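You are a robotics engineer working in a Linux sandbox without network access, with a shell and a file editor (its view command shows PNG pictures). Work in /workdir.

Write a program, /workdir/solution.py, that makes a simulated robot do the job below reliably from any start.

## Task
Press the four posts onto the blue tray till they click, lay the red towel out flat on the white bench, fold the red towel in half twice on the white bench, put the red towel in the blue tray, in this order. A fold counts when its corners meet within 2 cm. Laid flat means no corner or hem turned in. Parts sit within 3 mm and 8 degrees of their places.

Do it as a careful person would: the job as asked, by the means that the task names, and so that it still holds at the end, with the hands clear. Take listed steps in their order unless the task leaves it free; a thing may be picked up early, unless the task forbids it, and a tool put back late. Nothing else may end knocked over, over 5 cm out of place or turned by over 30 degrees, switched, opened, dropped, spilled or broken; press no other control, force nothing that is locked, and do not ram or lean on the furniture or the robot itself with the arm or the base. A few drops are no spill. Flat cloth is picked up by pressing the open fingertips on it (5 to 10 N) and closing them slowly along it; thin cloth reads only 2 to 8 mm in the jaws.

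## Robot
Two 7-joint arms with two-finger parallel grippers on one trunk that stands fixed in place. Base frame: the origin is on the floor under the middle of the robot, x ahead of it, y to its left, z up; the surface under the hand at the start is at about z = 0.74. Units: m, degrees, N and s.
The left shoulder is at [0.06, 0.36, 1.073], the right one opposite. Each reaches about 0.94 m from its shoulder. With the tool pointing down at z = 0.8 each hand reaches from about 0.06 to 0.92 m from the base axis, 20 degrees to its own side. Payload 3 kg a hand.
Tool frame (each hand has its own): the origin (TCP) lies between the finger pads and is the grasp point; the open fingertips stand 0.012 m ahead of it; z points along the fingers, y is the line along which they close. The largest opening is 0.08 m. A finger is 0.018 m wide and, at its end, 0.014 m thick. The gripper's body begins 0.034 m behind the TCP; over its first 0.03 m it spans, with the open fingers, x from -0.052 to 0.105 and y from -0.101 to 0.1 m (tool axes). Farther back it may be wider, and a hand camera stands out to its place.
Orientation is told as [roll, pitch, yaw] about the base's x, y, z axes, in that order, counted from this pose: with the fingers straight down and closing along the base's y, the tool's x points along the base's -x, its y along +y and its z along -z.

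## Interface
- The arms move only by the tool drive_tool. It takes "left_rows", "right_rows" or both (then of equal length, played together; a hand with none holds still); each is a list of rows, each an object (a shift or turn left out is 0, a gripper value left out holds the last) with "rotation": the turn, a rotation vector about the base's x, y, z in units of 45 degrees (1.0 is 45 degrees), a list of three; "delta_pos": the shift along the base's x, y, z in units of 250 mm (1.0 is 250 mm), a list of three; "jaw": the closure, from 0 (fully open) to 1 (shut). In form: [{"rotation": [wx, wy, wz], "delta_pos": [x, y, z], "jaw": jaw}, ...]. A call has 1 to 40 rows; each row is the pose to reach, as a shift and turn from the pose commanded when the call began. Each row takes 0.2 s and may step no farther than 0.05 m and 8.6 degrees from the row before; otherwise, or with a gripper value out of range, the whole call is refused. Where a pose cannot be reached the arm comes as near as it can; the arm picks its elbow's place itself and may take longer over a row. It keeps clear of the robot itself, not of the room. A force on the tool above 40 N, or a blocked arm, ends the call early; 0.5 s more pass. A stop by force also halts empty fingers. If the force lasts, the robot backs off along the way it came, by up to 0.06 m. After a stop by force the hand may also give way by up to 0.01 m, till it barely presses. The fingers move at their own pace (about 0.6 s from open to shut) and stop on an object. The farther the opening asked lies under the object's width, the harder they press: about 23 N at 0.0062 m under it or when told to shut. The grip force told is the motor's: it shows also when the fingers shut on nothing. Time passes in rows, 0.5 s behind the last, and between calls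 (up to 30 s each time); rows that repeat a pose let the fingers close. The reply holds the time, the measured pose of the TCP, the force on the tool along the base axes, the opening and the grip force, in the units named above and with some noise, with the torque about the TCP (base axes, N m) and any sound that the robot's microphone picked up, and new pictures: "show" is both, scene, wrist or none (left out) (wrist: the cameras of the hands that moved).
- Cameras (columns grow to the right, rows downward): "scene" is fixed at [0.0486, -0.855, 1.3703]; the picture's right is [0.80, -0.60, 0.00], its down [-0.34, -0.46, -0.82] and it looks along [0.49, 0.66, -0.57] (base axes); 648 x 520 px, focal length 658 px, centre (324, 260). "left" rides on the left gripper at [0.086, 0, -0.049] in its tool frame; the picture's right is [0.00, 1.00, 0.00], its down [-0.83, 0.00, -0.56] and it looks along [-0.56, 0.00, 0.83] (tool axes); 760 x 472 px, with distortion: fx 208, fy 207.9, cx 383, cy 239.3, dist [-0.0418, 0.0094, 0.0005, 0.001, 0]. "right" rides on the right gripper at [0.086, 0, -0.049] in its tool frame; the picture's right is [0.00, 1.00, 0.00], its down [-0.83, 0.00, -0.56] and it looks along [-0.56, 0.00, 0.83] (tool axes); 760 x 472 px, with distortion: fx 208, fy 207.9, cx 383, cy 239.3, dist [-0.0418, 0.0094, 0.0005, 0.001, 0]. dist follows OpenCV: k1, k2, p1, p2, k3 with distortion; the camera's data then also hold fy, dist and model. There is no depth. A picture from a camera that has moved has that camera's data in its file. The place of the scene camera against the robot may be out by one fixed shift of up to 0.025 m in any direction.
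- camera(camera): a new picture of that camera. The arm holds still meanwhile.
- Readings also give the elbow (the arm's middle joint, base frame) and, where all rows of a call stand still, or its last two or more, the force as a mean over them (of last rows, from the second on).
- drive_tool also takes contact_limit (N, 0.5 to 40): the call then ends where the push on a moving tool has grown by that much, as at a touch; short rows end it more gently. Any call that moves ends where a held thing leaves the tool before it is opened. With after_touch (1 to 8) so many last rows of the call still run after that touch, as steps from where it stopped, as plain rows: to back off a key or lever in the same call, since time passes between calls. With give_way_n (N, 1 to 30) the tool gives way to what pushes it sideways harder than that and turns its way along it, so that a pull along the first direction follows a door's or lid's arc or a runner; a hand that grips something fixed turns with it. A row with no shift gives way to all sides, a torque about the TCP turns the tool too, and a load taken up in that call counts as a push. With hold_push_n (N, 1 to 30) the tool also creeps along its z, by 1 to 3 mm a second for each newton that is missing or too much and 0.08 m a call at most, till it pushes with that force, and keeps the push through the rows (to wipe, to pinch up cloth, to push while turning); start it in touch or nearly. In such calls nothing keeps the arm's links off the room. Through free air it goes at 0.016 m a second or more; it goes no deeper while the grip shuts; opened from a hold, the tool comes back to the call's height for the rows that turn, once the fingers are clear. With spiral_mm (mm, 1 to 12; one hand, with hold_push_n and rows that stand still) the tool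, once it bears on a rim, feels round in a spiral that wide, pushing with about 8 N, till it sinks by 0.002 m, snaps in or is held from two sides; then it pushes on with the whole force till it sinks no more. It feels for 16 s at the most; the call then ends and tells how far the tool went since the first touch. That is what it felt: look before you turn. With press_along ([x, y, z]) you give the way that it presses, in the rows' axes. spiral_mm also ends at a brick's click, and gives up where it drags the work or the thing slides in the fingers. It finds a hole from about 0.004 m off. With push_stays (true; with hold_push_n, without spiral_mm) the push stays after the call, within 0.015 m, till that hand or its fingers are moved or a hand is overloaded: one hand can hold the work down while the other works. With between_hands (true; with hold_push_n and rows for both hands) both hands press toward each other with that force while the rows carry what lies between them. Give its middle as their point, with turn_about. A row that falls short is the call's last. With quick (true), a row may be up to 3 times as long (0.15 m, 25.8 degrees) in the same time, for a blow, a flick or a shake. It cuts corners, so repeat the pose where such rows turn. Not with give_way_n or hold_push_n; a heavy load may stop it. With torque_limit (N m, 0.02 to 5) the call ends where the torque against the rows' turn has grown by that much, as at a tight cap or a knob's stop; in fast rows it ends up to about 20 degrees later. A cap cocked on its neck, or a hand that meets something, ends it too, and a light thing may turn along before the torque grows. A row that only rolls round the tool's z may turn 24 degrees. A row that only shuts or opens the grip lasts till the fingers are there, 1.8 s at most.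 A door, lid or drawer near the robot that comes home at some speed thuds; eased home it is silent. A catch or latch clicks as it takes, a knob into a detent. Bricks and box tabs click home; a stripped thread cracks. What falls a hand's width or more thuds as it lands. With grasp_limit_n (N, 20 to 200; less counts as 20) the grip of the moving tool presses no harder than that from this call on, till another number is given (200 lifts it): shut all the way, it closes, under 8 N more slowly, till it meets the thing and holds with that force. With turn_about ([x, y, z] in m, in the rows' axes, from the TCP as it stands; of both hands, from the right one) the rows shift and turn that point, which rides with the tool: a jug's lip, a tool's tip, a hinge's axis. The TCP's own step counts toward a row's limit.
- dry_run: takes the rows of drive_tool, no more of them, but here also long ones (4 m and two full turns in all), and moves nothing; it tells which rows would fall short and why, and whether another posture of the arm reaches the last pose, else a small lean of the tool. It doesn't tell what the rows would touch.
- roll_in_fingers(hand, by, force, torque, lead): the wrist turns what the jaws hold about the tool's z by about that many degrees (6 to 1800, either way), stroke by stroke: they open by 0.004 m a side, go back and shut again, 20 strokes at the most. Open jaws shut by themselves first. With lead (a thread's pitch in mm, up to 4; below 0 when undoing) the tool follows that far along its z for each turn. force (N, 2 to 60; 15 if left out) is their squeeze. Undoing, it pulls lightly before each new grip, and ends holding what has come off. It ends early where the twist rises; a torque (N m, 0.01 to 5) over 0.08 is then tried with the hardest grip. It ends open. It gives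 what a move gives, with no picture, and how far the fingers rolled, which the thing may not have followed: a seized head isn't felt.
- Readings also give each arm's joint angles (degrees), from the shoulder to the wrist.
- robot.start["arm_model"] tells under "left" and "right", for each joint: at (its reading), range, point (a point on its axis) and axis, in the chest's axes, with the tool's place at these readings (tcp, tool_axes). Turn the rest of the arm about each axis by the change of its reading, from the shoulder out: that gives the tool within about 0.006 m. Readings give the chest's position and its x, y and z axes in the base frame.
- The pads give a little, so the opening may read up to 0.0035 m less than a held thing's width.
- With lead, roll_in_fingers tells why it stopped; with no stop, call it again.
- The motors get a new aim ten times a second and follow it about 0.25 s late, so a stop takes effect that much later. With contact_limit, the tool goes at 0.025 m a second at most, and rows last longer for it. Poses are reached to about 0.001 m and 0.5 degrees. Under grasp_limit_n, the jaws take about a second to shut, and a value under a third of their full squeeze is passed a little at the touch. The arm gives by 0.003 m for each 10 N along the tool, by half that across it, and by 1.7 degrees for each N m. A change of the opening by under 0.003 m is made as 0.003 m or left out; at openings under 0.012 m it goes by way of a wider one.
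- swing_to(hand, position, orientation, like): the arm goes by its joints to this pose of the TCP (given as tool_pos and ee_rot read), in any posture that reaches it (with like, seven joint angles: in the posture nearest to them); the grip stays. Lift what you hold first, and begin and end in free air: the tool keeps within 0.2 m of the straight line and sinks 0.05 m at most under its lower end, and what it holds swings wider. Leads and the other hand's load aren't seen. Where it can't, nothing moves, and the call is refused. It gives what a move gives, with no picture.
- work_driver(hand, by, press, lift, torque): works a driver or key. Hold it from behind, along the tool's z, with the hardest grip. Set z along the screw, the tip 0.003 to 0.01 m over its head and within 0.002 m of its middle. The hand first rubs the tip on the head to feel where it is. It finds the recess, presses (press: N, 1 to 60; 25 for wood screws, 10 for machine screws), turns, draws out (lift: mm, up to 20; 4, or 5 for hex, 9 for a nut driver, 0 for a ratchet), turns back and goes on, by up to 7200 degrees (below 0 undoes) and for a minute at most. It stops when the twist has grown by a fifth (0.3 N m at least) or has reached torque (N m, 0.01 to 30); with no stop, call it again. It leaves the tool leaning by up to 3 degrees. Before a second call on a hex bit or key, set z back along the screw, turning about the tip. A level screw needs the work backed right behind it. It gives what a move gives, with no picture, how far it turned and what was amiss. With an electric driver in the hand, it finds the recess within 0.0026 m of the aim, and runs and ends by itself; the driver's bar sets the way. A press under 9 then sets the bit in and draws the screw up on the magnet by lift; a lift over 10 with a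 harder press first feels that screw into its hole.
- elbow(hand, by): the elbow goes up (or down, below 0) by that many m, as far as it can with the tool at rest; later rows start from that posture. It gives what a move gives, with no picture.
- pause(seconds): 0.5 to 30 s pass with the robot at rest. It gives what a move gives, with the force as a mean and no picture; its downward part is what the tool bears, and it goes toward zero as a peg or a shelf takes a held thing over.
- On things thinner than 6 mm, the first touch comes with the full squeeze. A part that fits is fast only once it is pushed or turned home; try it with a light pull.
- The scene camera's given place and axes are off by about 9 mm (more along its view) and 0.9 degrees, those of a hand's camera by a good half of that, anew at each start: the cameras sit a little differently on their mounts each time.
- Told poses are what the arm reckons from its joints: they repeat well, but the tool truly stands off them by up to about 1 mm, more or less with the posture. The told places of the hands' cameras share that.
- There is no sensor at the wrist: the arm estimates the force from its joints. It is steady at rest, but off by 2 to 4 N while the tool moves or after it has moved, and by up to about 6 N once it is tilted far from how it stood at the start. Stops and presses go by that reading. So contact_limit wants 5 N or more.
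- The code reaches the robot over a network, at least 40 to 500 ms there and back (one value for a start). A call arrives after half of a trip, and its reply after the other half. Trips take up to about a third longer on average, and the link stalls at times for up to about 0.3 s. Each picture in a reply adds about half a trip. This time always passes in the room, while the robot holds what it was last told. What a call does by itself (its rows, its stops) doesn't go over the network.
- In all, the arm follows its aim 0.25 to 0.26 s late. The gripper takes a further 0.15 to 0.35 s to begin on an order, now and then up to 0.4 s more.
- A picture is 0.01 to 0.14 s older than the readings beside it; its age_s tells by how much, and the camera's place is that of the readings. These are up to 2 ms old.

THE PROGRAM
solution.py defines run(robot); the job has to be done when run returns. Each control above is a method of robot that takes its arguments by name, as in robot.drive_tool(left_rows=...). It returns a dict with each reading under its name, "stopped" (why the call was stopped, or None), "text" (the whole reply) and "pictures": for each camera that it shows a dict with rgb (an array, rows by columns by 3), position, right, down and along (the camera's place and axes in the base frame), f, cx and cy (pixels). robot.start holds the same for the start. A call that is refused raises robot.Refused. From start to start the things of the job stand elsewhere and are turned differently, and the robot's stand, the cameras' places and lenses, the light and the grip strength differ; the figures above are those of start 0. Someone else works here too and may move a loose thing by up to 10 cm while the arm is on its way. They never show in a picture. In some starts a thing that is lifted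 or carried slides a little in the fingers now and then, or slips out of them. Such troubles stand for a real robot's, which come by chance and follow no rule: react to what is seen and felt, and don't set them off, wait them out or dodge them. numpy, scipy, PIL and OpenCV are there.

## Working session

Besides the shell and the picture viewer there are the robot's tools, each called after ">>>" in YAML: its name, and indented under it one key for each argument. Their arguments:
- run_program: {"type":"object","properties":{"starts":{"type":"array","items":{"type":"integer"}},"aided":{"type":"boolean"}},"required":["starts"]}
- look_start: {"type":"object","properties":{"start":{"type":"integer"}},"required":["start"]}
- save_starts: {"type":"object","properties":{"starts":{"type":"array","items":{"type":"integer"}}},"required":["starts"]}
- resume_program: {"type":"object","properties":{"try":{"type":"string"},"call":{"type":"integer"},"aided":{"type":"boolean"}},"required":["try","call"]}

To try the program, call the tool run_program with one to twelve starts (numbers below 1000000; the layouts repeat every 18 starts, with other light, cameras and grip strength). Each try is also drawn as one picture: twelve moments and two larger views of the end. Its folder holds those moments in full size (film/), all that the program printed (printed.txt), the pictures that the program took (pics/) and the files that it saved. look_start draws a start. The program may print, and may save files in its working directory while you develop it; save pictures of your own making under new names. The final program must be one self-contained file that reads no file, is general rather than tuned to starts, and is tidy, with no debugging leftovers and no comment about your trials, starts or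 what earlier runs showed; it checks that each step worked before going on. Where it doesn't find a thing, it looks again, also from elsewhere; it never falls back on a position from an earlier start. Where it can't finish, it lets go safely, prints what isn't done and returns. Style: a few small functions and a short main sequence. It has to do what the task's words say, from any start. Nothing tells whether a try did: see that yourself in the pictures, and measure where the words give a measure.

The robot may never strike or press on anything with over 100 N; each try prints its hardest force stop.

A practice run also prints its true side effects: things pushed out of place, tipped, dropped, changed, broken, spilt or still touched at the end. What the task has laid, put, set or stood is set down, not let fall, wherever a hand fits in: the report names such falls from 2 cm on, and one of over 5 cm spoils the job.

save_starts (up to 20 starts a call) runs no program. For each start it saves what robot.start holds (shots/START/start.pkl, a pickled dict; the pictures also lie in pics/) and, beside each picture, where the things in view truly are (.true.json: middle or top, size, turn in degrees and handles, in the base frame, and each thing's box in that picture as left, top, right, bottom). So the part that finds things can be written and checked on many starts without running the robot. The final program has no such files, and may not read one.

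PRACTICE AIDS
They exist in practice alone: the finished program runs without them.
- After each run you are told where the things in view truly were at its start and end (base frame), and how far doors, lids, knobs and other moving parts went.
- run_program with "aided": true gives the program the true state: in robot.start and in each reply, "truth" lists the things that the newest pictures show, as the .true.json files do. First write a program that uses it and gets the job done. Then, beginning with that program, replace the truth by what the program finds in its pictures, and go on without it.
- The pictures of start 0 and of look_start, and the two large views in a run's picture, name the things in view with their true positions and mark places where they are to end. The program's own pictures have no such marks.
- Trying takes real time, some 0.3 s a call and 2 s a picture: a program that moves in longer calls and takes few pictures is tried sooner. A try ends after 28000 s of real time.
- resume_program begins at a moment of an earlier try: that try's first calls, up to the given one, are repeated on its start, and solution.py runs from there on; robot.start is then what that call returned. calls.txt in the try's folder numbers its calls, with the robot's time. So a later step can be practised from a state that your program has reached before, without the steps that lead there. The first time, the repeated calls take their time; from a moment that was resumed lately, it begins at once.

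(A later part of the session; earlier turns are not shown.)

```bash
cd /workdir && ls && ls src dev && wc -l src/*.py && cat build.sh && cat src/10_core.py
```

```text
build.sh
dev
pics
runs
shots
solution.py
src
start0
v
dev:
all.sh
base0.py
feas.py
fitik.py
geo.py
grid.py
kin.py
m_posts.py
mont.py
off.py
old50.py
old60.py
pads.py
queue
show.py
t1.py
t2.py
t3.py
t4.py
t5.py
tA.py
tB.py
tcal.py
tdiag.py
tleaf.py
tout.py
tplan.py
tshape.py
tshow.py
tvis.py
vis.py
wrist.py
x1.py
x2.py
x3.py
x4.py
x5.py
x_base.py
x_fold.py
z50.py
z60.py

src:
10_core.py
20_vision.py
30_posts.py
40_outline.py
50_cloth.py
60_towel.py
  358 src/10_core.py
  233 src/20_vision.py
  224 src/30_posts.py
   85 src/40_outline.py
  188 src/50_cloth.py
  160 src/60_towel.py
 1248 total
#!/bin/bash
# usage: build.sh [main file] ; final: build.sh final
cd /workdir
if [ "$1" == final ]; then
  cat src/[1-8]*.py src/90_main.py | grep -v '# DEV$' > solution.py
else
  cat src/[1-8]*.py ${1:-src/90_main.py} > solution.py
fi
python3 -c "import ast;ast.parse(open('solution.py').read())" && wc -l solution.py
"""Fit four posts to a tray, spread a towel, fold it twice and lay it in the tray.

A pose is (x, y, z, yaw, tilt): the TCP's place, the turn about the vertical and the lean about
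the line along which the fingers close. Units are m, degrees, N and s.
"""
import itertools
from collections import namedtuple

import cv2
import numpy as np
from scipy.ndimage import minimum_filter1d
from scipy.optimize import least_squares
from scipy.spatial import cKDTree
from scipy.spatial.transform import Rotation
import pickle, time, traceback  # DEV

BENCH = 0.74
BENCH_DEPTH, BENCH_LEFT = 0.67, 1.01  # its depth, and how far it runs on to the left of the tray
TRAY_HALF = np.array([0.125, 0.165])
TRAY_FLOOR, TRAY_RIM, PIN_TOP = BENCH + 0.005, BENCH + 0.016, BENCH + 0.03
PINS = np.array([(1, 1), (1, -1), (-1, -1), (-1, 1)]) * [0.1147, 0.1547]
POST_LENGTH, POST_RADIUS = 0.055, 0.0102
LEAFLET_HALF, LEAFLET_HEIGHT, LEAFLET_SLOPE = 0.21, 0.27, 57
TOWEL = np.array([0.35, 0.5])
T0 = time.time()  # DEV
def log(*a): print('%4.0f' % (time.time() - T0), *[np.round(x, 4).tolist() if isinstance(x, (np.ndarray, float, np.floating)) else x for x in a], file=open('log.txt', 'a'))  # DEV
def keep(name, thing, n=[0]): n[0] += 1; pickle.dump(thing, open(f'p{n[0]:03d}_{name}.pkl', 'wb')); log('kept', n[0], name)  # DEV


class Unfinished(Exception):
    """A step of the job could not be done."""


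# ---------------------------------------------------------------- geometry

def heading(yaw):
    return np.array([np.cos(np.radians(yaw)), np.sin(np.radians(yaw))])


def bearing(vector):
    return np.degrees(np.arctan2(vector[1], vector[0]))


def unit(vector):
    return vector / max(np.linalg.norm(vector), 1e-9)


def wrap(angle):
    return (angle + 180) % 360 - 180


def spin(yaw):
    """The 2 x 2 matrix of a turn in the bench's plane."""
    return np.column_stack([heading(yaw), heading(yaw + 90)])


def tool_axes(pose, roll=0):
    pose = np.asarray(pose, float)
    angles = np.stack([np.zeros(pose.shape[:-1]) + roll, pose[..., 4], pose[..., 3]], -1)
    return Rotation.from_euler('xyz', angles, degrees=True).as_matrix() * [-1, 1, -1]


def raised(pose, height):
    return np.asarray(pose, float) + [0, 0, height, 0, 0]


def densify(ways, step, turn):
    """Cut ways (count, waypoints, 5) into equally many short steps; the first pose is left out."""
    poses = []
    for a, b in zip(ways.swapaxes(0, 1), ways.swapaxes(0, 1)[1:]):
        need = max(np.linalg.norm((b - a)[:, :3], axis=1).max() / step,
                   np.linalg.norm((b - a)[:, 3:], axis=1).max() / turn, 1)
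        count = int(np.ceil(need))
        poses += [a + (b - a) * k / count for k in range(1, count + 1)]
    return np.stack(poses, 1)


# ---------------------------------------------------------------- the arms

# Spheres (x, y, z, radius in the tool's frame) that cover the hand, its camera and the wrist.
HAND = np.array([(0, y, z, r) for y in (-.078, -.04, 0, .04, .078) for z, r in ((-.056, .023), (-.082, .031))]
                + [(-.04, 0, -.067, .017), (-.04, 0, -.088, .017), (.095, 0, -.069, .019), (.06, 0, -.085, .012),
                   (0, .05, -.13, .045), (0, -.05, -.13, .045), (0, 0, -.15, .055), (0, 0, -.2, .06), (0, 0, -.25, .06)])
CAMERA = np.array([0.086, 0, -0.049])
MAX_OPENING = 0.08
# Postures from which the search for joint angles sets out.
POSTURES = np.array([(-swivel, 25, swivel, 110, twist, 50, roll) for swivel, twist in ((0, 0), (30, -60), (-30, 60), (0, 80), (0, -80))
                     for roll in (-150, -45, 60)], float)


def gap_between(ours, theirs, radii):
    """The least gap between the spheres of two arms. The links count slimmer here, for the robot guards them itself."""
    radii = np.minimum(radii, .07)
    return (np.linalg.norm(ours[:, :, None] - theirs[:, None], axis=3) - radii[:, None] - radii).min((1, 2)) - .012


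class Arm:
    """One arm: its latest readings, its kinematics and the correction of its camera's mount."""

    def __init__(self, cell, name):
        model, chest = cell.robot.start['arm_model'][name], np.array(cell.robot.start['chest position'])
        self.cell, self.name, self.side = cell, name, 1 if name == 'left' else -1
        self.zero = np.array(model['at'])
        self.low, self.high = np.array(model['range']).T + [[7], [-7]]
        self.low[3], self.high[3], self.low[5] = 38, self.high[3] + 3, -8
        self.points, self.axes = np.array(model['point']) + chest, np.array(model['axis'])
        self.tcp, self.frame = np.array(model['tcp']) + chest, np.array(model['tool_axes']).T
        self.shoulder = self.points[0, :2]
        self.mount = np.zeros(6)
        self.yaw, self.aim = 0.0, None

    def read(self, what):
        return np.array(self.cell.readings[f'{self.name}_{what}'], float)

    @property
    def pose(self):
        _, tilt, yaw = self.read('ee_rot')
        return np.array([*self.read('tool_pos'), self.yaw + wrap(yaw - self.yaw), tilt])

    @property
    def origin(self):
        """The place and the tool axes that rows count from: those last commanded if known, else those measured."""
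        if self.aim is not None and np.linalg.norm((self.aim - self.pose)[:3]) < .005:
            return self.aim[:3], tool_axes(self.aim)
        return self.pose[:3], tool_axes(self.pose, self.read('ee_rot')[0])

    @property
    def other(self):
        return self.cell.right if self is self.cell.left else self.cell.left

    def forward(self, joints):
        """TCPs, tool axes, joint points and joint axes for many sets of joint angles."""
        turn, shift = np.tile(np.eye(3), (len(joints), 1, 1)), np.zeros((len(joints), 3))
        points, axes = [], []
        for point, axis, change in zip(self.points, self.axes, (joints - self.zero).T):
            points.append(turn @ point + shift)
            axes.append(turn @ axis)
            turn = turn @ Rotation.from_rotvec(np.outer(change, axis), degrees=True).as_matrix()
            shift = points[-1] - turn @ point
        return turn @ self.tcp + shift, turn @ self.frame, np.stack(points, 1), np.stack(axes, 1)

    def inverse(self, poses, joints, rounds=4):
        """Joint angles that reach the poses by the least change from those given; and which poses are reached."""
        wanted = tool_axes(poses)
        for left in range(rounds, -1, -1):
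            tcp, frame, points, axes = self.forward(joints)
            twist = Rotation.from_matrix(wanted @ frame.swapaxes(1, 2)).as_rotvec()
            error = np.hstack([poses[:, :3] - tcp, .25 * twist])
            if not left:
                return joints, np.linalg.norm(error, axis=1) < .002
            jacobian = np.concatenate([np.cross(axes, tcp[:, None] - points), .25 * axes], 2)
            change = jacobian @ np.linalg.solve(jacobian.swapaxes(1, 2) @ jacobian + 2e-4 * np.eye(6), error[..., None])
            change = np.degrees(change[..., 0])
            joints = np.clip(joints + change / np.maximum(1, np.abs(change).max(1)[:, None] / 25), self.low, self.high)

    def spheres(self, joints, opening):
        """Centres and radii of spheres round the fingers, the hand and the forearm."""
        fingers = [(0, side * (opening / 2 + out), z, r) for side in (-1, 1)
                   for out, z, r in ((.007, .001, .009), (.012, -.02, .012))]
        hand = np.vstack([fingers, HAND])
        tcp, frame, points, axes = self.forward(joints)
        wrist, elbow, across = points[:, 5], points[:, 3], .07 * axes[:, 5]
        links = [wrist, wrist + across, wrist - across, .7 * wrist + .3 * elbow, .35 * wrist + .65 * elbow, elbow]
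        centres = np.hstack([tcp[:, None] + hand[:, :3] @ frame.swapaxes(1, 2), np.stack(links, 1)])
        return centres, np.r_[hand[:, 3], .085, .075, .075, .1, .09, .11]

    def discomfort(self, joints, opening, margin=.001, alone=False):
        """How near postures come to things and to the joints' limits: infinite where the arm would touch."""
        centres, radii = self.spheres(joints, opening)
        gaps = self.cell.clearance(centres) - radii
        if not alone:
            others = self.other.spheres(self.other.read('joint angles')[None], MAX_OPENING)[0]
            gaps = np.where(gap_between(centres, others, radii)[:, None] > 0, gaps, 0)
        slack = np.minimum(joints - self.low, self.high - joints).min(1)
        strain = np.maximum(0, 1 - slack / 25) + np.maximum(0, np.abs(joints[:, 2]) / 40 - .5)
        strain += np.maximum(0, 1 - gaps[:, 4:14].min(1) / .03) + 2 * np.maximum(0, 1 - gaps[:, 18:].min(1) / .05)
        return np.where(gaps.min(1) > margin, strain, np.inf)

    def rate(self, ways, joints, opening=MAX_OPENING, alone=False):
        """The worst discomfort along each way, begun in its own posture; infinite where the arm can't follow."""
        costs, joints = np.zeros(len(ways)), joints.copy()
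        for poses in densify(ways, .04, 12).swapaxes(0, 1):
            alive = np.isfinite(costs)
            if alive.any():
                joints[alive], reached = self.inverse(poses[alive], joints[alive])
                here = np.where(reached, self.discomfort(joints[alive], opening, alone=alone), np.inf)
                costs[alive] = np.maximum(costs[alive], here)
        return costs

    def rate_swings(self, postures):
        """The cost of going by the joints from the present posture to each of others."""
        start, costs = self.read('joint angles'), np.zeros(len(postures))
        ends = self.forward(np.vstack([start, postures]))[0]
        for part in np.arange(.1, .95, .1):
            joints = start + part * (postures - start)
            tcp = self.forward(joints)[0]
            astray = np.linalg.norm(tcp - (1 - part) * ends[0] - part * ends[1:], axis=1) > .18
            astray |= tcp[:, 2] < np.minimum(ends[0, 2], ends[1:, 2]) - .04
            costs[astray | np.isinf(self.discomfort(joints, MAX_OPENING, margin=.02, alone=True))] = np.inf
        return costs + np.abs(postures - start).max(1) / 200

    def plan(self, ways, extra=0, swing=True, worst=4, count=4, **options):
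        """Postures in which to begin some of the ways, as (cost, posture, way), the best first."""
        ways = np.array([[way[0], *way] for way in ways], float)
        extra = np.repeat(np.zeros(len(ways)) + extra, len(POSTURES))
        ways, seeds = np.repeat(ways, len(POSTURES), 0), np.tile(POSTURES, (len(ways), 1))
        seeds[:, 0] -= self.side * bearing((ways[:, 0, :2] - self.shoulder).T)
        postures, reached = self.inverse(ways[:, 0], seeds, rounds=20)
        costs = np.where(reached, extra, np.inf)
        if reached.any():
            costs[reached] += self.rate(ways[reached], postures[reached], **options)
        good = costs - extra < worst
        costs[~good] = np.inf
        if good.any() and swing:
            costs[good] += self.rate_swings(postures[good])
        log('plan', self.name, len(ways), reached.sum(), good.sum(), np.isfinite(costs).sum(), costs.min(), 'q', postures[costs.argmin()].round())  # DEV
        return [(costs[k], postures[k], ways[k, 1:]) for k in np.argsort(costs)[:count] if np.isfinite(costs[k])]

    def swing(self, ways, **options):
        """Swing to the first pose of the handiest of several ways, and return that way; or None."""
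        way = self.take_up(self.plan(ways, **options))
        if way is None and self.pose[2] < 1.04 and self.plan(ways, swing=False, **options):
            self.park()
            way = self.take_up(self.plan(ways, **options))
        return way

    def take_up(self, plans):
        for _, posture, way in plans:
            try:
                reply = self.cell.call('swing_to', hand=self.name, position=way[0, :3].tolist(), like=posture.tolist(),
                                       orientation=[0.0, float(way[0, 4]), float(wrap(way[0, 3]))])
            except self.cell.robot.Refused as e:  # DEV
                log('REFUSED', e); continue  # DEV
            except self.cell.robot.Refused:
                continue
            self.yaw, self.aim = way[0, 3], None if reply['stopped'] else way[0]
            return None if reply['stopped'] else way
        return None

    def park(self):
        """Take the hand up and to its own side of the work."""
        home = np.array([.42, self.cell.tray[1] + (.72 if self.side > 0 else -.05), 1.05, 0, 15])
        if np.linalg.norm((self.pose - home)[:3]) < .01 or self.take_up(self.plan([[home]])) is not None:
            return
        self.move([[*self.pose[:2], max(1, self.pose[2]), self.pose[3], 15]])
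        if self.take_up(self.plan([[home]]) + self.plan([[home]], swing=False)) is None:
            raise Unfinished(f'the {self.name} hand could not be moved aside')

    def move(self, way, **options):
        return self.cell.drive({self: way}, **options)

    def set_jaws(self, openings, **options):
        rows = [{'jaw': float(1 - opening / MAX_OPENING)} for opening in openings]
        return self.cell.call('drive_tool', **{f'{self.name}_rows': rows}, **options)

    def look(self):
        picture = self.cell.call('camera', camera=self.name)['pictures'][self.name]
        keep(self.name, (picture, self.cell.readings.get('truth'), self.mount, self.pose))  # DEV
        return View(picture, self.mount)

    def look_at(self, spot, distance, yaws=(0,), tilts=(15, 0, -15, -30)):
        """A picture of a spot on the bench, from as steep above as the arm can manage; or None."""
        ways, extra = [], []
        for yaw, tilt in itertools.product(yaws, tilts):
            axes = tool_axes([0, 0, 0, yaw, tilt])
            eye = np.array([*spot, BENCH]) - distance * axes @ [-.36, 0, .93]
            ways.append([(*(eye - axes @ CAMERA), yaw, tilt)])
            extra.append((tilts[0] - tilt) / 15)
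        return None if self.swing(ways, extra=extra) is None else self.look()


class Cell:
    """The robot and what is known of the things round it."""

    def __init__(self, robot):
        self.robot, self.readings = robot, dict(robot.start)
        self.left, self.right = Arm(self, 'left'), Arm(self, 'right')
        self.tray = self.leaflet = self.heap = self.front = self.end = None
        self.loose, self.fitted = [], []

    def call(self, control, **arguments):
        reply = getattr(self.robot, control)(**arguments)
        self.readings.update(reply)
        if reply.get('stopped') or 'hold_push_n' in arguments:
            self.left.aim = self.right.aim = None
        if control != 'camera':  # DEV
            for arm in (self.left, self.right):  # DEV
                if f'{arm.name}_rows' in arguments or arguments.get('hand') == arm.name: log('  t', reply['time_s'], arm.name, arm.pose, 'F', arm.read('ft_force'), 'w', arm.read('grip_width'), arm.read('grip_force'), 'q', arm.read('joint angles').round())  # DEV
            extra = [l for l in reply['text'].split('\n') if not l.startswith(('left', 'right', 'chest', 'time_s'))]  # DEV
            if extra: log('     ', extra)  # DEV
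        return reply

    def drive(self, ways, speed=.22, opening=None, ease=0, **options):
        """Move one arm or both through their waypoints, eased over so many rows; stops early where a call is stopped."""
        arms = list(ways)
        paths = densify(np.array([[arm.pose, *ways[arm]] for arm in arms], float), speed * .2, 8)
        while True:
            turned = np.abs(paths[:, :40 - ease, 3] - [[arm.pose[3]] for arm in arms]).max(0)
            count = max(1, np.cumprod(turned < 160).sum())
            rows = {}
            for arm, path in zip(arms, paths[:, :count]):
                place, axes = arm.origin
                padded = np.vstack([*[arm.pose] * ease, path, *[path[-1]] * ease])
                path = np.mean([padded[lag:lag + count + ease] for lag in range(ease + 1)], 0)
                turns = Rotation.from_matrix(tool_axes(path) @ axes.T).as_rotvec(degrees=True) / 45
                shifts = (path[:, :3] - place) / .25
                jaw = {} if opening is None else {'jaw': float(1 - opening / MAX_OPENING)}
                rows[f'{arm.name}_rows'] = [{'delta_pos': s.tolist(), 'rotation': t.tolist(), **jaw}
                                            for s, t in zip(shifts, turns)]
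                arm.yaw, arm.aim = (arm.pose[3] + path[-1, 3]) / 2, None if arm.aim is None else path[-1]
            reply = self.call('drive_tool', **rows, **options)
            for arm in arms:
                arm.yaw = arm.pose[3]
            paths = paths[:, count:]
            if reply['stopped'] or not paths.shape[1]:
                return reply
            if any(np.linalg.norm(path[0, :3] - arm.pose[:3]) > .049 for arm, path in zip(arms, paths)):
                return {**reply, 'stopped': 'the arm fell short'}

    def pins(self):
        return self.tray[:2] + PINS @ spin(self.tray[2]).T

    def beside_tray(self, spots):
        """How far spots lie outside the tray's outline (below 0 inside)."""
        return (np.abs((spots - self.tray[:2]) @ spin(self.tray[2])) - TRAY_HALF).max(-1)

    def before_leaflet(self, spots, z):
        if self.leaflet is None:
            return np.ones(spots.shape[:-1])
        behind, aside = np.moveaxis((spots - self.leaflet[:2]) @ spin(self.leaflet[2]), -1, 0)
        up, out = heading(LEAFLET_SLOPE)
        beyond = np.maximum(np.abs(aside) - LEAFLET_HALF, z - BENCH - LEAFLET_HEIGHT)
        return np.maximum(up * (z - BENCH) - out * behind, beyond) - .004

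    def from_heap(self, spots):
        return self.heap.query(spots)[0] if self.heap else np.ones(spots.shape[:-1])

    def clearance(self, points):
        """Distance of points from the bench, the walls and the rigid things on the bench."""
        spots, z = points[..., :2], points[..., 2]
        gaps = [z - BENCH, self.before_leaflet(spots, z), np.hypot(self.from_heap(spots), np.maximum(z - BENCH - .02, 0))]
        for arm in (self.left, self.right):
            gaps.append(np.hypot(np.linalg.norm(spots - arm.shoulder, axis=-1), np.maximum(z - 1.1, 0)) - .115)
        if self.front is not None:
            gaps += [self.front + BENCH_DEPTH - spots[..., 0], self.end - spots[..., 1]]
        if self.tray is not None:
            outside = self.beside_tray(spots)
            gaps += [np.hypot(np.maximum(np.abs(outside + .002) - .002, 0), np.maximum(z - TRAY_RIM, 0)),
                     np.maximum(outside, z - TRAY_FLOOR)]
            for index, pin in enumerate(self.pins()):
                top, radius = (TRAY_RIM + .047, .011) if index in self.fitted else (PIN_TOP - .008, .009)
                gaps.append(np.hypot(np.linalg.norm(spots - pin, axis=-1), np.maximum(z - top, 0)) - radius)
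        for post in self.loose:
            along, across = np.moveaxis((spots - post[:2]) @ spin(post[2]), -1, 0)
            gaps.append(np.sqrt(np.maximum(np.abs(along) - .02, 0) ** 2 + across ** 2 + (z - BENCH - .01) ** 2) - .011)
        return np.minimum.reduce(gaps)
```

```bash
cd /workdir && cat src/40_outline.py src/50_cloth.py
```

```text
# ---------------------------------------------------------------- seeing the towel

PIXEL = 0.0015
Corner = namedtuple('Corner', 'tip outward blunt merit')


class Outline:
    """The towel as a picture from a hand's camera shows it from above: its rim and the corners of that."""

    def __init__(self, cell, view, near=None, z=BENCH + .004):
        self.origin = np.array([cell.front - .04, cell.tray[1] - .2])
        grid = level_grid(self.origin[0] + np.arange(0, BENCH_DEPTH + .04, PIXEL), np.arange(self.origin[1], cell.end, PIXEL), z)
        r, g, b = np.moveaxis(view.sample(grid), -1, 0) + .01
        pixels = view.pixels(grid)
        fingers = (pixels[..., 1] > 308) & (np.abs(pixels[..., 0] - view.lens[0, 2]) < 190)
        seen = (g > 1) & ~fingers & (view.eye[2] - z > .3 * np.linalg.norm(grid - view.eye, axis=-1))
        redness = cv2.GaussianBlur(np.log(r / g), (0, 0), 1)
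        redness -= np.percentile(redness[seen & (b < 1.2 * r) & (g > .6 * np.median(g[seen]))], 30)
        cloth = (seen & (redness > .15) & (b > .72 * g) & (cell.before_leaflet(grid[..., :2], z) > 0)).astype(np.uint8)
        cloth = cv2.morphologyEx(cloth, cv2.MORPH_OPEN, np.ones((2, 2)), anchor=(0, 0), borderValue=0)
        cloth = cv2.morphologyEx(np.pad(cloth, 10), cv2.MORPH_CLOSE, cv2.getStructuringElement(cv2.MORPH_ELLIPSE, (17, 17)))
        rims = cv2.findContours(cloth[10:-10, 10:-10], cv2.RETR_EXTERNAL, cv2.CHAIN_APPROX_NONE)[0]
        if near is not None:
            rims = [rim for rim in rims if cv2.pointPolygonTest(rim, (near - self.origin)[::-1] / PIXEL, True) > -.06 / PIXEL]
        rim = max(rims, key=cv2.contourArea, default=np.zeros((1, 1, 2), np.int32))
        inside = cv2.drawContours(np.zeros(seen.shape, np.uint8), [rim], 0, 1, cv2.FILLED)
        self.area, self.rim = cv2.contourArea(rim) * PIXEL ** 2, self.origin + PIXEL * rim[:, 0, ::-1]
        self.middle = self.origin + PIXEL * np.argwhere(inside).mean(0)
        self.cut = cv2.erode(seen.astype(np.uint8), np.ones((9, 9)))[rim[:, 0, 1], rim[:, 0, 0]] == 0
        slopes = np.gradient(cv2.GaussianBlur(np.clip(redness, 0, .6), (0, 0), 1.5))
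        self.stripes = (slopes[0] + 1j * slopes[1]) * cv2.erode(inside, np.ones((9, 9)))
        self.corners = self.find_corners() if self.area > .001 else []

    def weave(self, spot):
        """Four times the stripes' direction near a spot, as a complex number that is longer the more they agree."""
        low = np.maximum(((spot - self.origin - .033) / PIXEL).astype(int), 0)
        slopes = self.stripes[low[0]:low[0] + 44, low[1]:low[1] + 44]
        return (np.abs(slopes) * np.exp(4j * np.angle(slopes))).sum() / (np.abs(slopes).sum() + 1e-6)

    def find_corners(self):
        """The rim's corners. Merit is near 1 for square ones along the stripes, as the towel's own are if they lie free."""
        closed = np.vstack([self.rim, self.rim[:1]])
        lengths = np.r_[0, np.cumsum(np.linalg.norm(np.diff(closed, axis=0), axis=1))]
        rim = np.column_stack([np.interp(np.arange(0, lengths[-1], .002), lengths, part) for part in closed.T])
        ahead, behind = (np.roll(rim, shift, 0) - rim for shift in (-18, 18))
        angles = (bearing(behind.T) - bearing(ahead.T)) % 360
        corners = []
        for k in np.flatnonzero((angles < 130) & (angles == minimum_filter1d(angles, 31, mode='wrap'))):
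            sides = [np.take(rim, k + way * np.arange(5, 24), 0, mode='wrap') for way in (1, -1)]
            ways = [unit(side[-6:].mean(0) - side[:6].mean(0)) for side in sides]
            meeting = np.linalg.lstsq(np.column_stack([ways[0], -ways[1]]), sides[1].mean(0) - sides[0].mean(0), rcond=None)[0]
            tip = sides[0].mean(0) + meeting[0] * ways[0]
            blunt = np.linalg.norm(tip - rim[k])
            outward, angle = bearing(-ways[0] - ways[1]), abs(wrap(bearing(ways[1]) - bearing(ways[0])))
            weave = -(self.weave(rim[k] - .04 * heading(outward)) * np.exp(-4j * np.radians(outward))).real
            if not self.cut[np.linalg.norm(self.rim - rim[k], axis=1) < .02].any():
                merit = max(0, .5 + 1.3 * weave - max(abs(angle - 83) - 12, 0) / 50 - 25 * max(blunt - .005, 0))
                corners.append(Corner(rim[k] + (tip - rim[k]) * min(1, .005 / (blunt + 1e-6)), outward, blunt, merit))
        return corners

    def corner_near(self, spot, outward, within):
        """The corner nearest to a spot that points about that way; or None."""
        fitting = [corner for corner in self.corners
                   if np.linalg.norm(corner.tip - spot) < within and abs(wrap(corner.outward - outward)) < 40]
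        return min(fitting, key=lambda corner: np.linalg.norm(corner.tip - spot), default=None)

    def edge_near(self, spot, outward):
        """Where the rim crosses the line that runs outward through a spot near it."""
        out, aside = ((self.rim - spot) @ spin(outward)).T
        close = (np.abs(out) < .025) & (np.abs(aside) < .025) & ~self.cut
        return spot + np.median(out[close]) * heading(outward) if close.any() else spot

    def as_rectangle(self, size, slack):
        """The four corners, counterclockwise from a short side on, if the towel lies as a rectangle of this size."""
        middle, length, width, yaw = box_round(self.rim)
        corners = [self.corner_near(middle + spin(yaw) @ (signs * [length, width] / 2), yaw + bearing(signs), .06)
                   for signs in np.array([(1, -1), (1, 1), (-1, 1), (-1, -1)])]
        if None in corners:
            return None
        tips = np.array([corner.tip for corner in corners])
        sides = np.linalg.norm(np.roll(tips, -1, 0) - tips, axis=1)
        log('RECT', sides, self.area / np.prod(size), np.array([c.blunt for c in corners]))  # DEV
        return corners if np.abs(sides - np.tile(size, 2)).max() < slack and self.area > (1 - 4 * slack) * np.prod(size) else None


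# ---------------------------------------------------------------- handling cloth

PINCH_Z, HOVER = BENCH + 0.016, 0.11
# A pinch has the TCP so far inside the rim, opens the jaws so wide, moves inward so far while they shut and must then
# read at least so much. Its styles are the hand's turn from the rim's outward direction, its added tilt and their cost.
# Fingers that start on the cloth take its top layer only; one that starts beside it scoops up all layers.
Pinch = namedtuple('Pinch', 'inset opening creep least styles')
CORNER_PINCH = Pinch(.02, .04, 0, .0007, [(flip + skew, 0, abs(skew) / 25) for flip in (0, 180) for skew in (0, -30, 30, -60, 60)])
EDGE_PINCH = Pinch(.014, .038, 0, .0007, [(180, 0, 0), (180, -12, .5), (0, 0, .5), (0, 12, 1)])
EDGE_SCOOP = Pinch(.018, .052, .024, .003, [(turn, tilt, abs(tilt) / 20) for turn in (-90, 90) for tilt in (0, -15, 15)])


def leaning(arm, spot, height, yaw):
    """A pose whose fingers lean outward where the arm is stretched, and inward where it is cramped."""
    reach = spot - arm.shoulder
    far, most = np.hypot(np.linalg.norm(reach), height - .1), 22 + 80 * height
    lean = 250 * (far - np.clip(far, .36, .68)) * unit(reach) @ heading(yaw)
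    return np.array([*spot, PINCH_Z + height, yaw, -np.clip(lean, -most, most)])


def above(pose):
    """A pose to hover over a grip, drawn back along the fingers."""
    return raised(pose, HOVER) + [*(HOVER * np.tan(np.radians(pose[4])) * heading(pose[3])), 0, 0, 0]


# A station (x, y, height, facing) places the middle between the hands and turns the held edge to face a way.
# Steps (back, height) lead to the station at which the towel is let go.

def trailing(length):
    """Steps that let a hanging towel down, its free hem first, and draw it out flat."""
    return [(length + .075, length + .03), (length + .035, length - .015), (.045, .012), (0, .004)]


def course(start, end, steps, drift):
    """The stations from a grip on the bench up, round and through the steps; the seventh is the first step."""
    lay = np.array([(*(end[:2] - back * heading(end[3])), height, end[3]) for back, height in steps])
    lifted = start + [drift, drift, 1, 0] * (lay[0] - start)
    return np.array([start + [0, 0, .04, 0], *np.linspace(lifted, lay[0], 6), *lay[1:]])


def carried(arm, grip, start, stations):
    """The poses of a hand that has a grip at one station and keeps it through others."""
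    added = [0, 0, 0, 0, grip[4] - leaning(arm, grip[:2], 0, grip[3])[4]]
    return [leaning(arm, [x, y] + spin(facing - start[3]) @ (grip[:2] - start[:2]), height, grip[3] + facing - start[3]) + added
            for x, y, height, facing in stations]


def plan_together(choices):
    """From each arm's (ways, extra costs, opening), the cheapest plans on which the arms keep apart; or None."""
    plans = {}
    for arm, (ways, extra, opening) in choices.items():
        found = arm.plan(ways, extra, swing=False, opening=opening, alone=True, count=200)
        plans[arm] = list({(way.tobytes(), *np.round(posture[:5] / 30)): (cost, posture, way)
                           for cost, posture, way in found[::-1]}.values())
        if not found:
            return None
    if len(plans) == 1:
        return {arm: min(plans[arm], key=lambda plan: plan[0])}
    paths = densify(np.array([[way[0], *way] for found in plans.values() for _, _, way in found]), .05, 15)
    bodies = []
    for (arm, found), own in zip(plans.items(), np.split(paths, [len(paths) - len(plans[arm])])):
        joints = [np.array([posture for _, posture, _ in found])]
        for poses in own.swapaxes(0, 1):
            joints.append(arm.inverse(poses, joints[-1])[0])
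        centres, radii = arm.spheres(np.hstack(joints).reshape(-1, 7), .04)
        bodies.append(zip(found, centres.reshape(len(found), len(joints), -1, 3)))
    near = []  # DEV
    for (one, ours), (other, theirs) in sorted(itertools.product(*bodies), key=lambda both: both[0][0][0] + both[1][0][0]):
        if gap_between(ours, theirs, radii).min() > 0:
            return dict(zip(plans, (one, other)))
        g = gap_between(ours, theirs, radii); near.append((round(g.min(), 3), int(g.argmin()), len(g), round(one[0], 1), round(other[0], 1), one[2][1, 3:].round().tolist(), other[2][1, 3:].round().tolist()))  # DEV
    log('TOO NEAR', near[0], max(near))  # DEV
    return None


class Hold:
    """One hand or two at the towel's rim, each with its pinch, and the course along which they are to carry it."""

    def __init__(self, cell, places, facing):
        self.cell = cell
        self.corners, self.pinches = ({arm: place[part] for arm, place in places.items()} for part in (0, 1))
        self.spots = {arm: corner.tip - (pinch.inset + pinch.creep) * heading(corner.outward)
                      for arm, (corner, pinch) in places.items()}
        self.start = np.array([*np.mean(list(self.spots.values()), 0), 0, facing])
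        self.stations = self.plans = self.grips = None

    def plan(self, end, steps, drift):
        """Find postures in which the hands can follow the steps to a station. Tells whether there are any."""
        self.stations, choices = course(self.start, end, steps, drift), {}
        for arm, pinch in self.pinches.items():
            ways = []
            for turn, tilt, _ in pinch.styles:
                grip = leaning(arm, self.spots[arm], 0, self.corners[arm].outward + turn) + [0, 0, 0, 0, tilt]
                poses = carried(arm, grip, self.start, self.stations)
                ways.append([above(grip), grip, *poses, above(poses[-1])])
            choices[arm] = ways, [cost for _, _, cost in pinch.styles], pinch.opening
        self.plans = plan_together(choices)
        log('HOLD', [a.name for a in self.spots], self.start, end, self.plans and np.array([p[0] for p in self.plans.values()]))  # DEV
        return self.plans is not None

    def hover(self):
        """Swing the hands over their places. Tells whether they got there."""
        for arm, plan in sorted(self.plans.items(), key=lambda item: -item[0].side):
            if arm.other not in self.plans:
                arm.other.park()
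            if np.isinf(arm.rate_swings(plan[1][None])[0]):
                arm.park()
            if np.isinf(arm.rate_swings(plan[1][None])[0]) or arm.take_up([plan]) is None:
                return False
        return True

    def aim(self, arm, skew):
        """The grip on a hand's place as a close look shows it; None if the towel has been moved."""
        corner, pinch, planned = self.corners[arm], self.pinches[arm], self.plans[arm][2][1]
        seen = Outline(self.cell, arm.look(), corner.tip)
        if pinch is CORNER_PINCH:
            tip = (seen.corner_near(corner.tip, corner.outward, .03) or corner).tip
        else:
            tip, skew = seen.edge_near(corner.tip, corner.outward), 0
        log('AIM', arm.name, skew, tip - corner.tip, np.linalg.norm(seen.rim - tip, axis=1).min())  # DEV
        if np.linalg.norm(seen.rim - tip, axis=1).min() > .015:
            return None
        self.corners[arm] = corner._replace(tip=tip)
        return np.array([*(tip - pinch.inset * heading(corner.outward + skew)), planned[2], planned[3] + skew, planned[4]])

    def work_jaws(self, arms, parts, **options):
        """Take the jaws through parts of their openings, each hand moving as its pinch asks."""
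        rows = {}
        for arm in arms:
            pinch, turn = self.pinches[arm], arm.pose[3] - self.plans[arm][2][1, 3]
            way = pinch.creep * heading(self.corners[arm].outward + turn)
            rows[f'{arm.name}_rows'] = [{'jaw': float(1 - part * pinch.opening / MAX_OPENING),
                                         'delta_pos': [*((part - parts[0]) * way / .25).tolist(), 0.0]} for part in parts]
        self.cell.call('drive_tool', **rows, **options)

    def holds(self, arm):
        return self.pinches[arm].least < arm.read('grip_width') < .02

    def take(self):
        """Press the open fingertips down and close them along the bench; a hand that misses tries again, turned a little."""
        waiting = list(self.plans)
        for skew in (0, 20, -20, 10) if self.hover() else ():
            grips = {arm: self.aim(arm, skew) for arm in waiting}
            if any(grip is None for grip in grips.values()):
                break
            self.work_jaws(grips, [1])
            self.cell.drive({arm: [raised(grip, .03), raised(grip, .006)] for arm, grip in grips.items()}, speed=.1)
            self.work_jaws(grips, [1] * 4 + [*np.linspace(1, 0, 9), 0], hold_push_n=7)
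            if any(arm.read('grip_force') < 8 for arm in grips):
                self.work_jaws(grips, [0, 0])
            self.cell.drive({arm: [raised(arm.pose, .012)] for arm in grips}, speed=.06)
            log('PINCH', [a.name for a in grips], np.array([a.read('grip_width') for a in grips]))  # DEV
            waiting = [arm for arm in self.plans if not self.holds(arm)]
            if not waiting:
                self.settle_grips()
                return True
            self.let_go(waiting, press=False)
        self.let_go([arm for arm in self.plans if arm not in waiting], press=False)
        return False

    def settle_grips(self, slack=.002):
        """Centre the grips on the first station, as far apart as the hands now stand."""
        span = np.linalg.norm(np.ptp([arm.pose[:2] for arm in self.plans], axis=0))
        self.grips = {arm: np.array([*(self.start[:2] + unit(self.spots[arm] - self.start[:2]) * (span - slack) / 2), *way[1, 2:]])
                      for arm, (_, _, way) in self.plans.items()}

    def follow(self, stations, speed=.16):
        """Move without setting the towel swinging, and go on to the end if it slips. Tells whether it is still held."""
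        ways = {arm: carried(arm, grip, self.start, stations) for arm, grip in self.grips.items()}
        if self.cell.drive(ways, speed=speed, ease=5)['stopped']:
            self.cell.drive({arm: poses[-1:] for arm, poses in ways.items()}, speed=speed)
        return all(map(self.holds, ways))

    def stretch(self):
        """Draw the hanging towel taut between the hands."""
        left, right = self.cell.left, self.cell.right
        apart = right.pose[:2] + .58 * unit(left.pose[:2] - right.pose[:2])
        left.move([[*apart, *left.pose[2:]]], speed=.025, contact_limit=7)
        self.settle_grips(.008)
        log('SPAN', np.linalg.norm(left.pose[:2] - right.pose[:2]))  # DEV

    def let_go(self, arms, press=True):
        """Open the jaws, if need be pressing lightly to smooth the pleat, and lift the hands off."""
        if arms:
            self.work_jaws(arms, *([[0] * 4 + [*np.linspace(.3, .9, 5)]] if press else [[.6]]), **({'hold_push_n': 3} if press else {}))
            self.cell.drive({arm: [raised(arm.pose, .035), above(arm.pose)] for arm in arms}, speed=.12)
```

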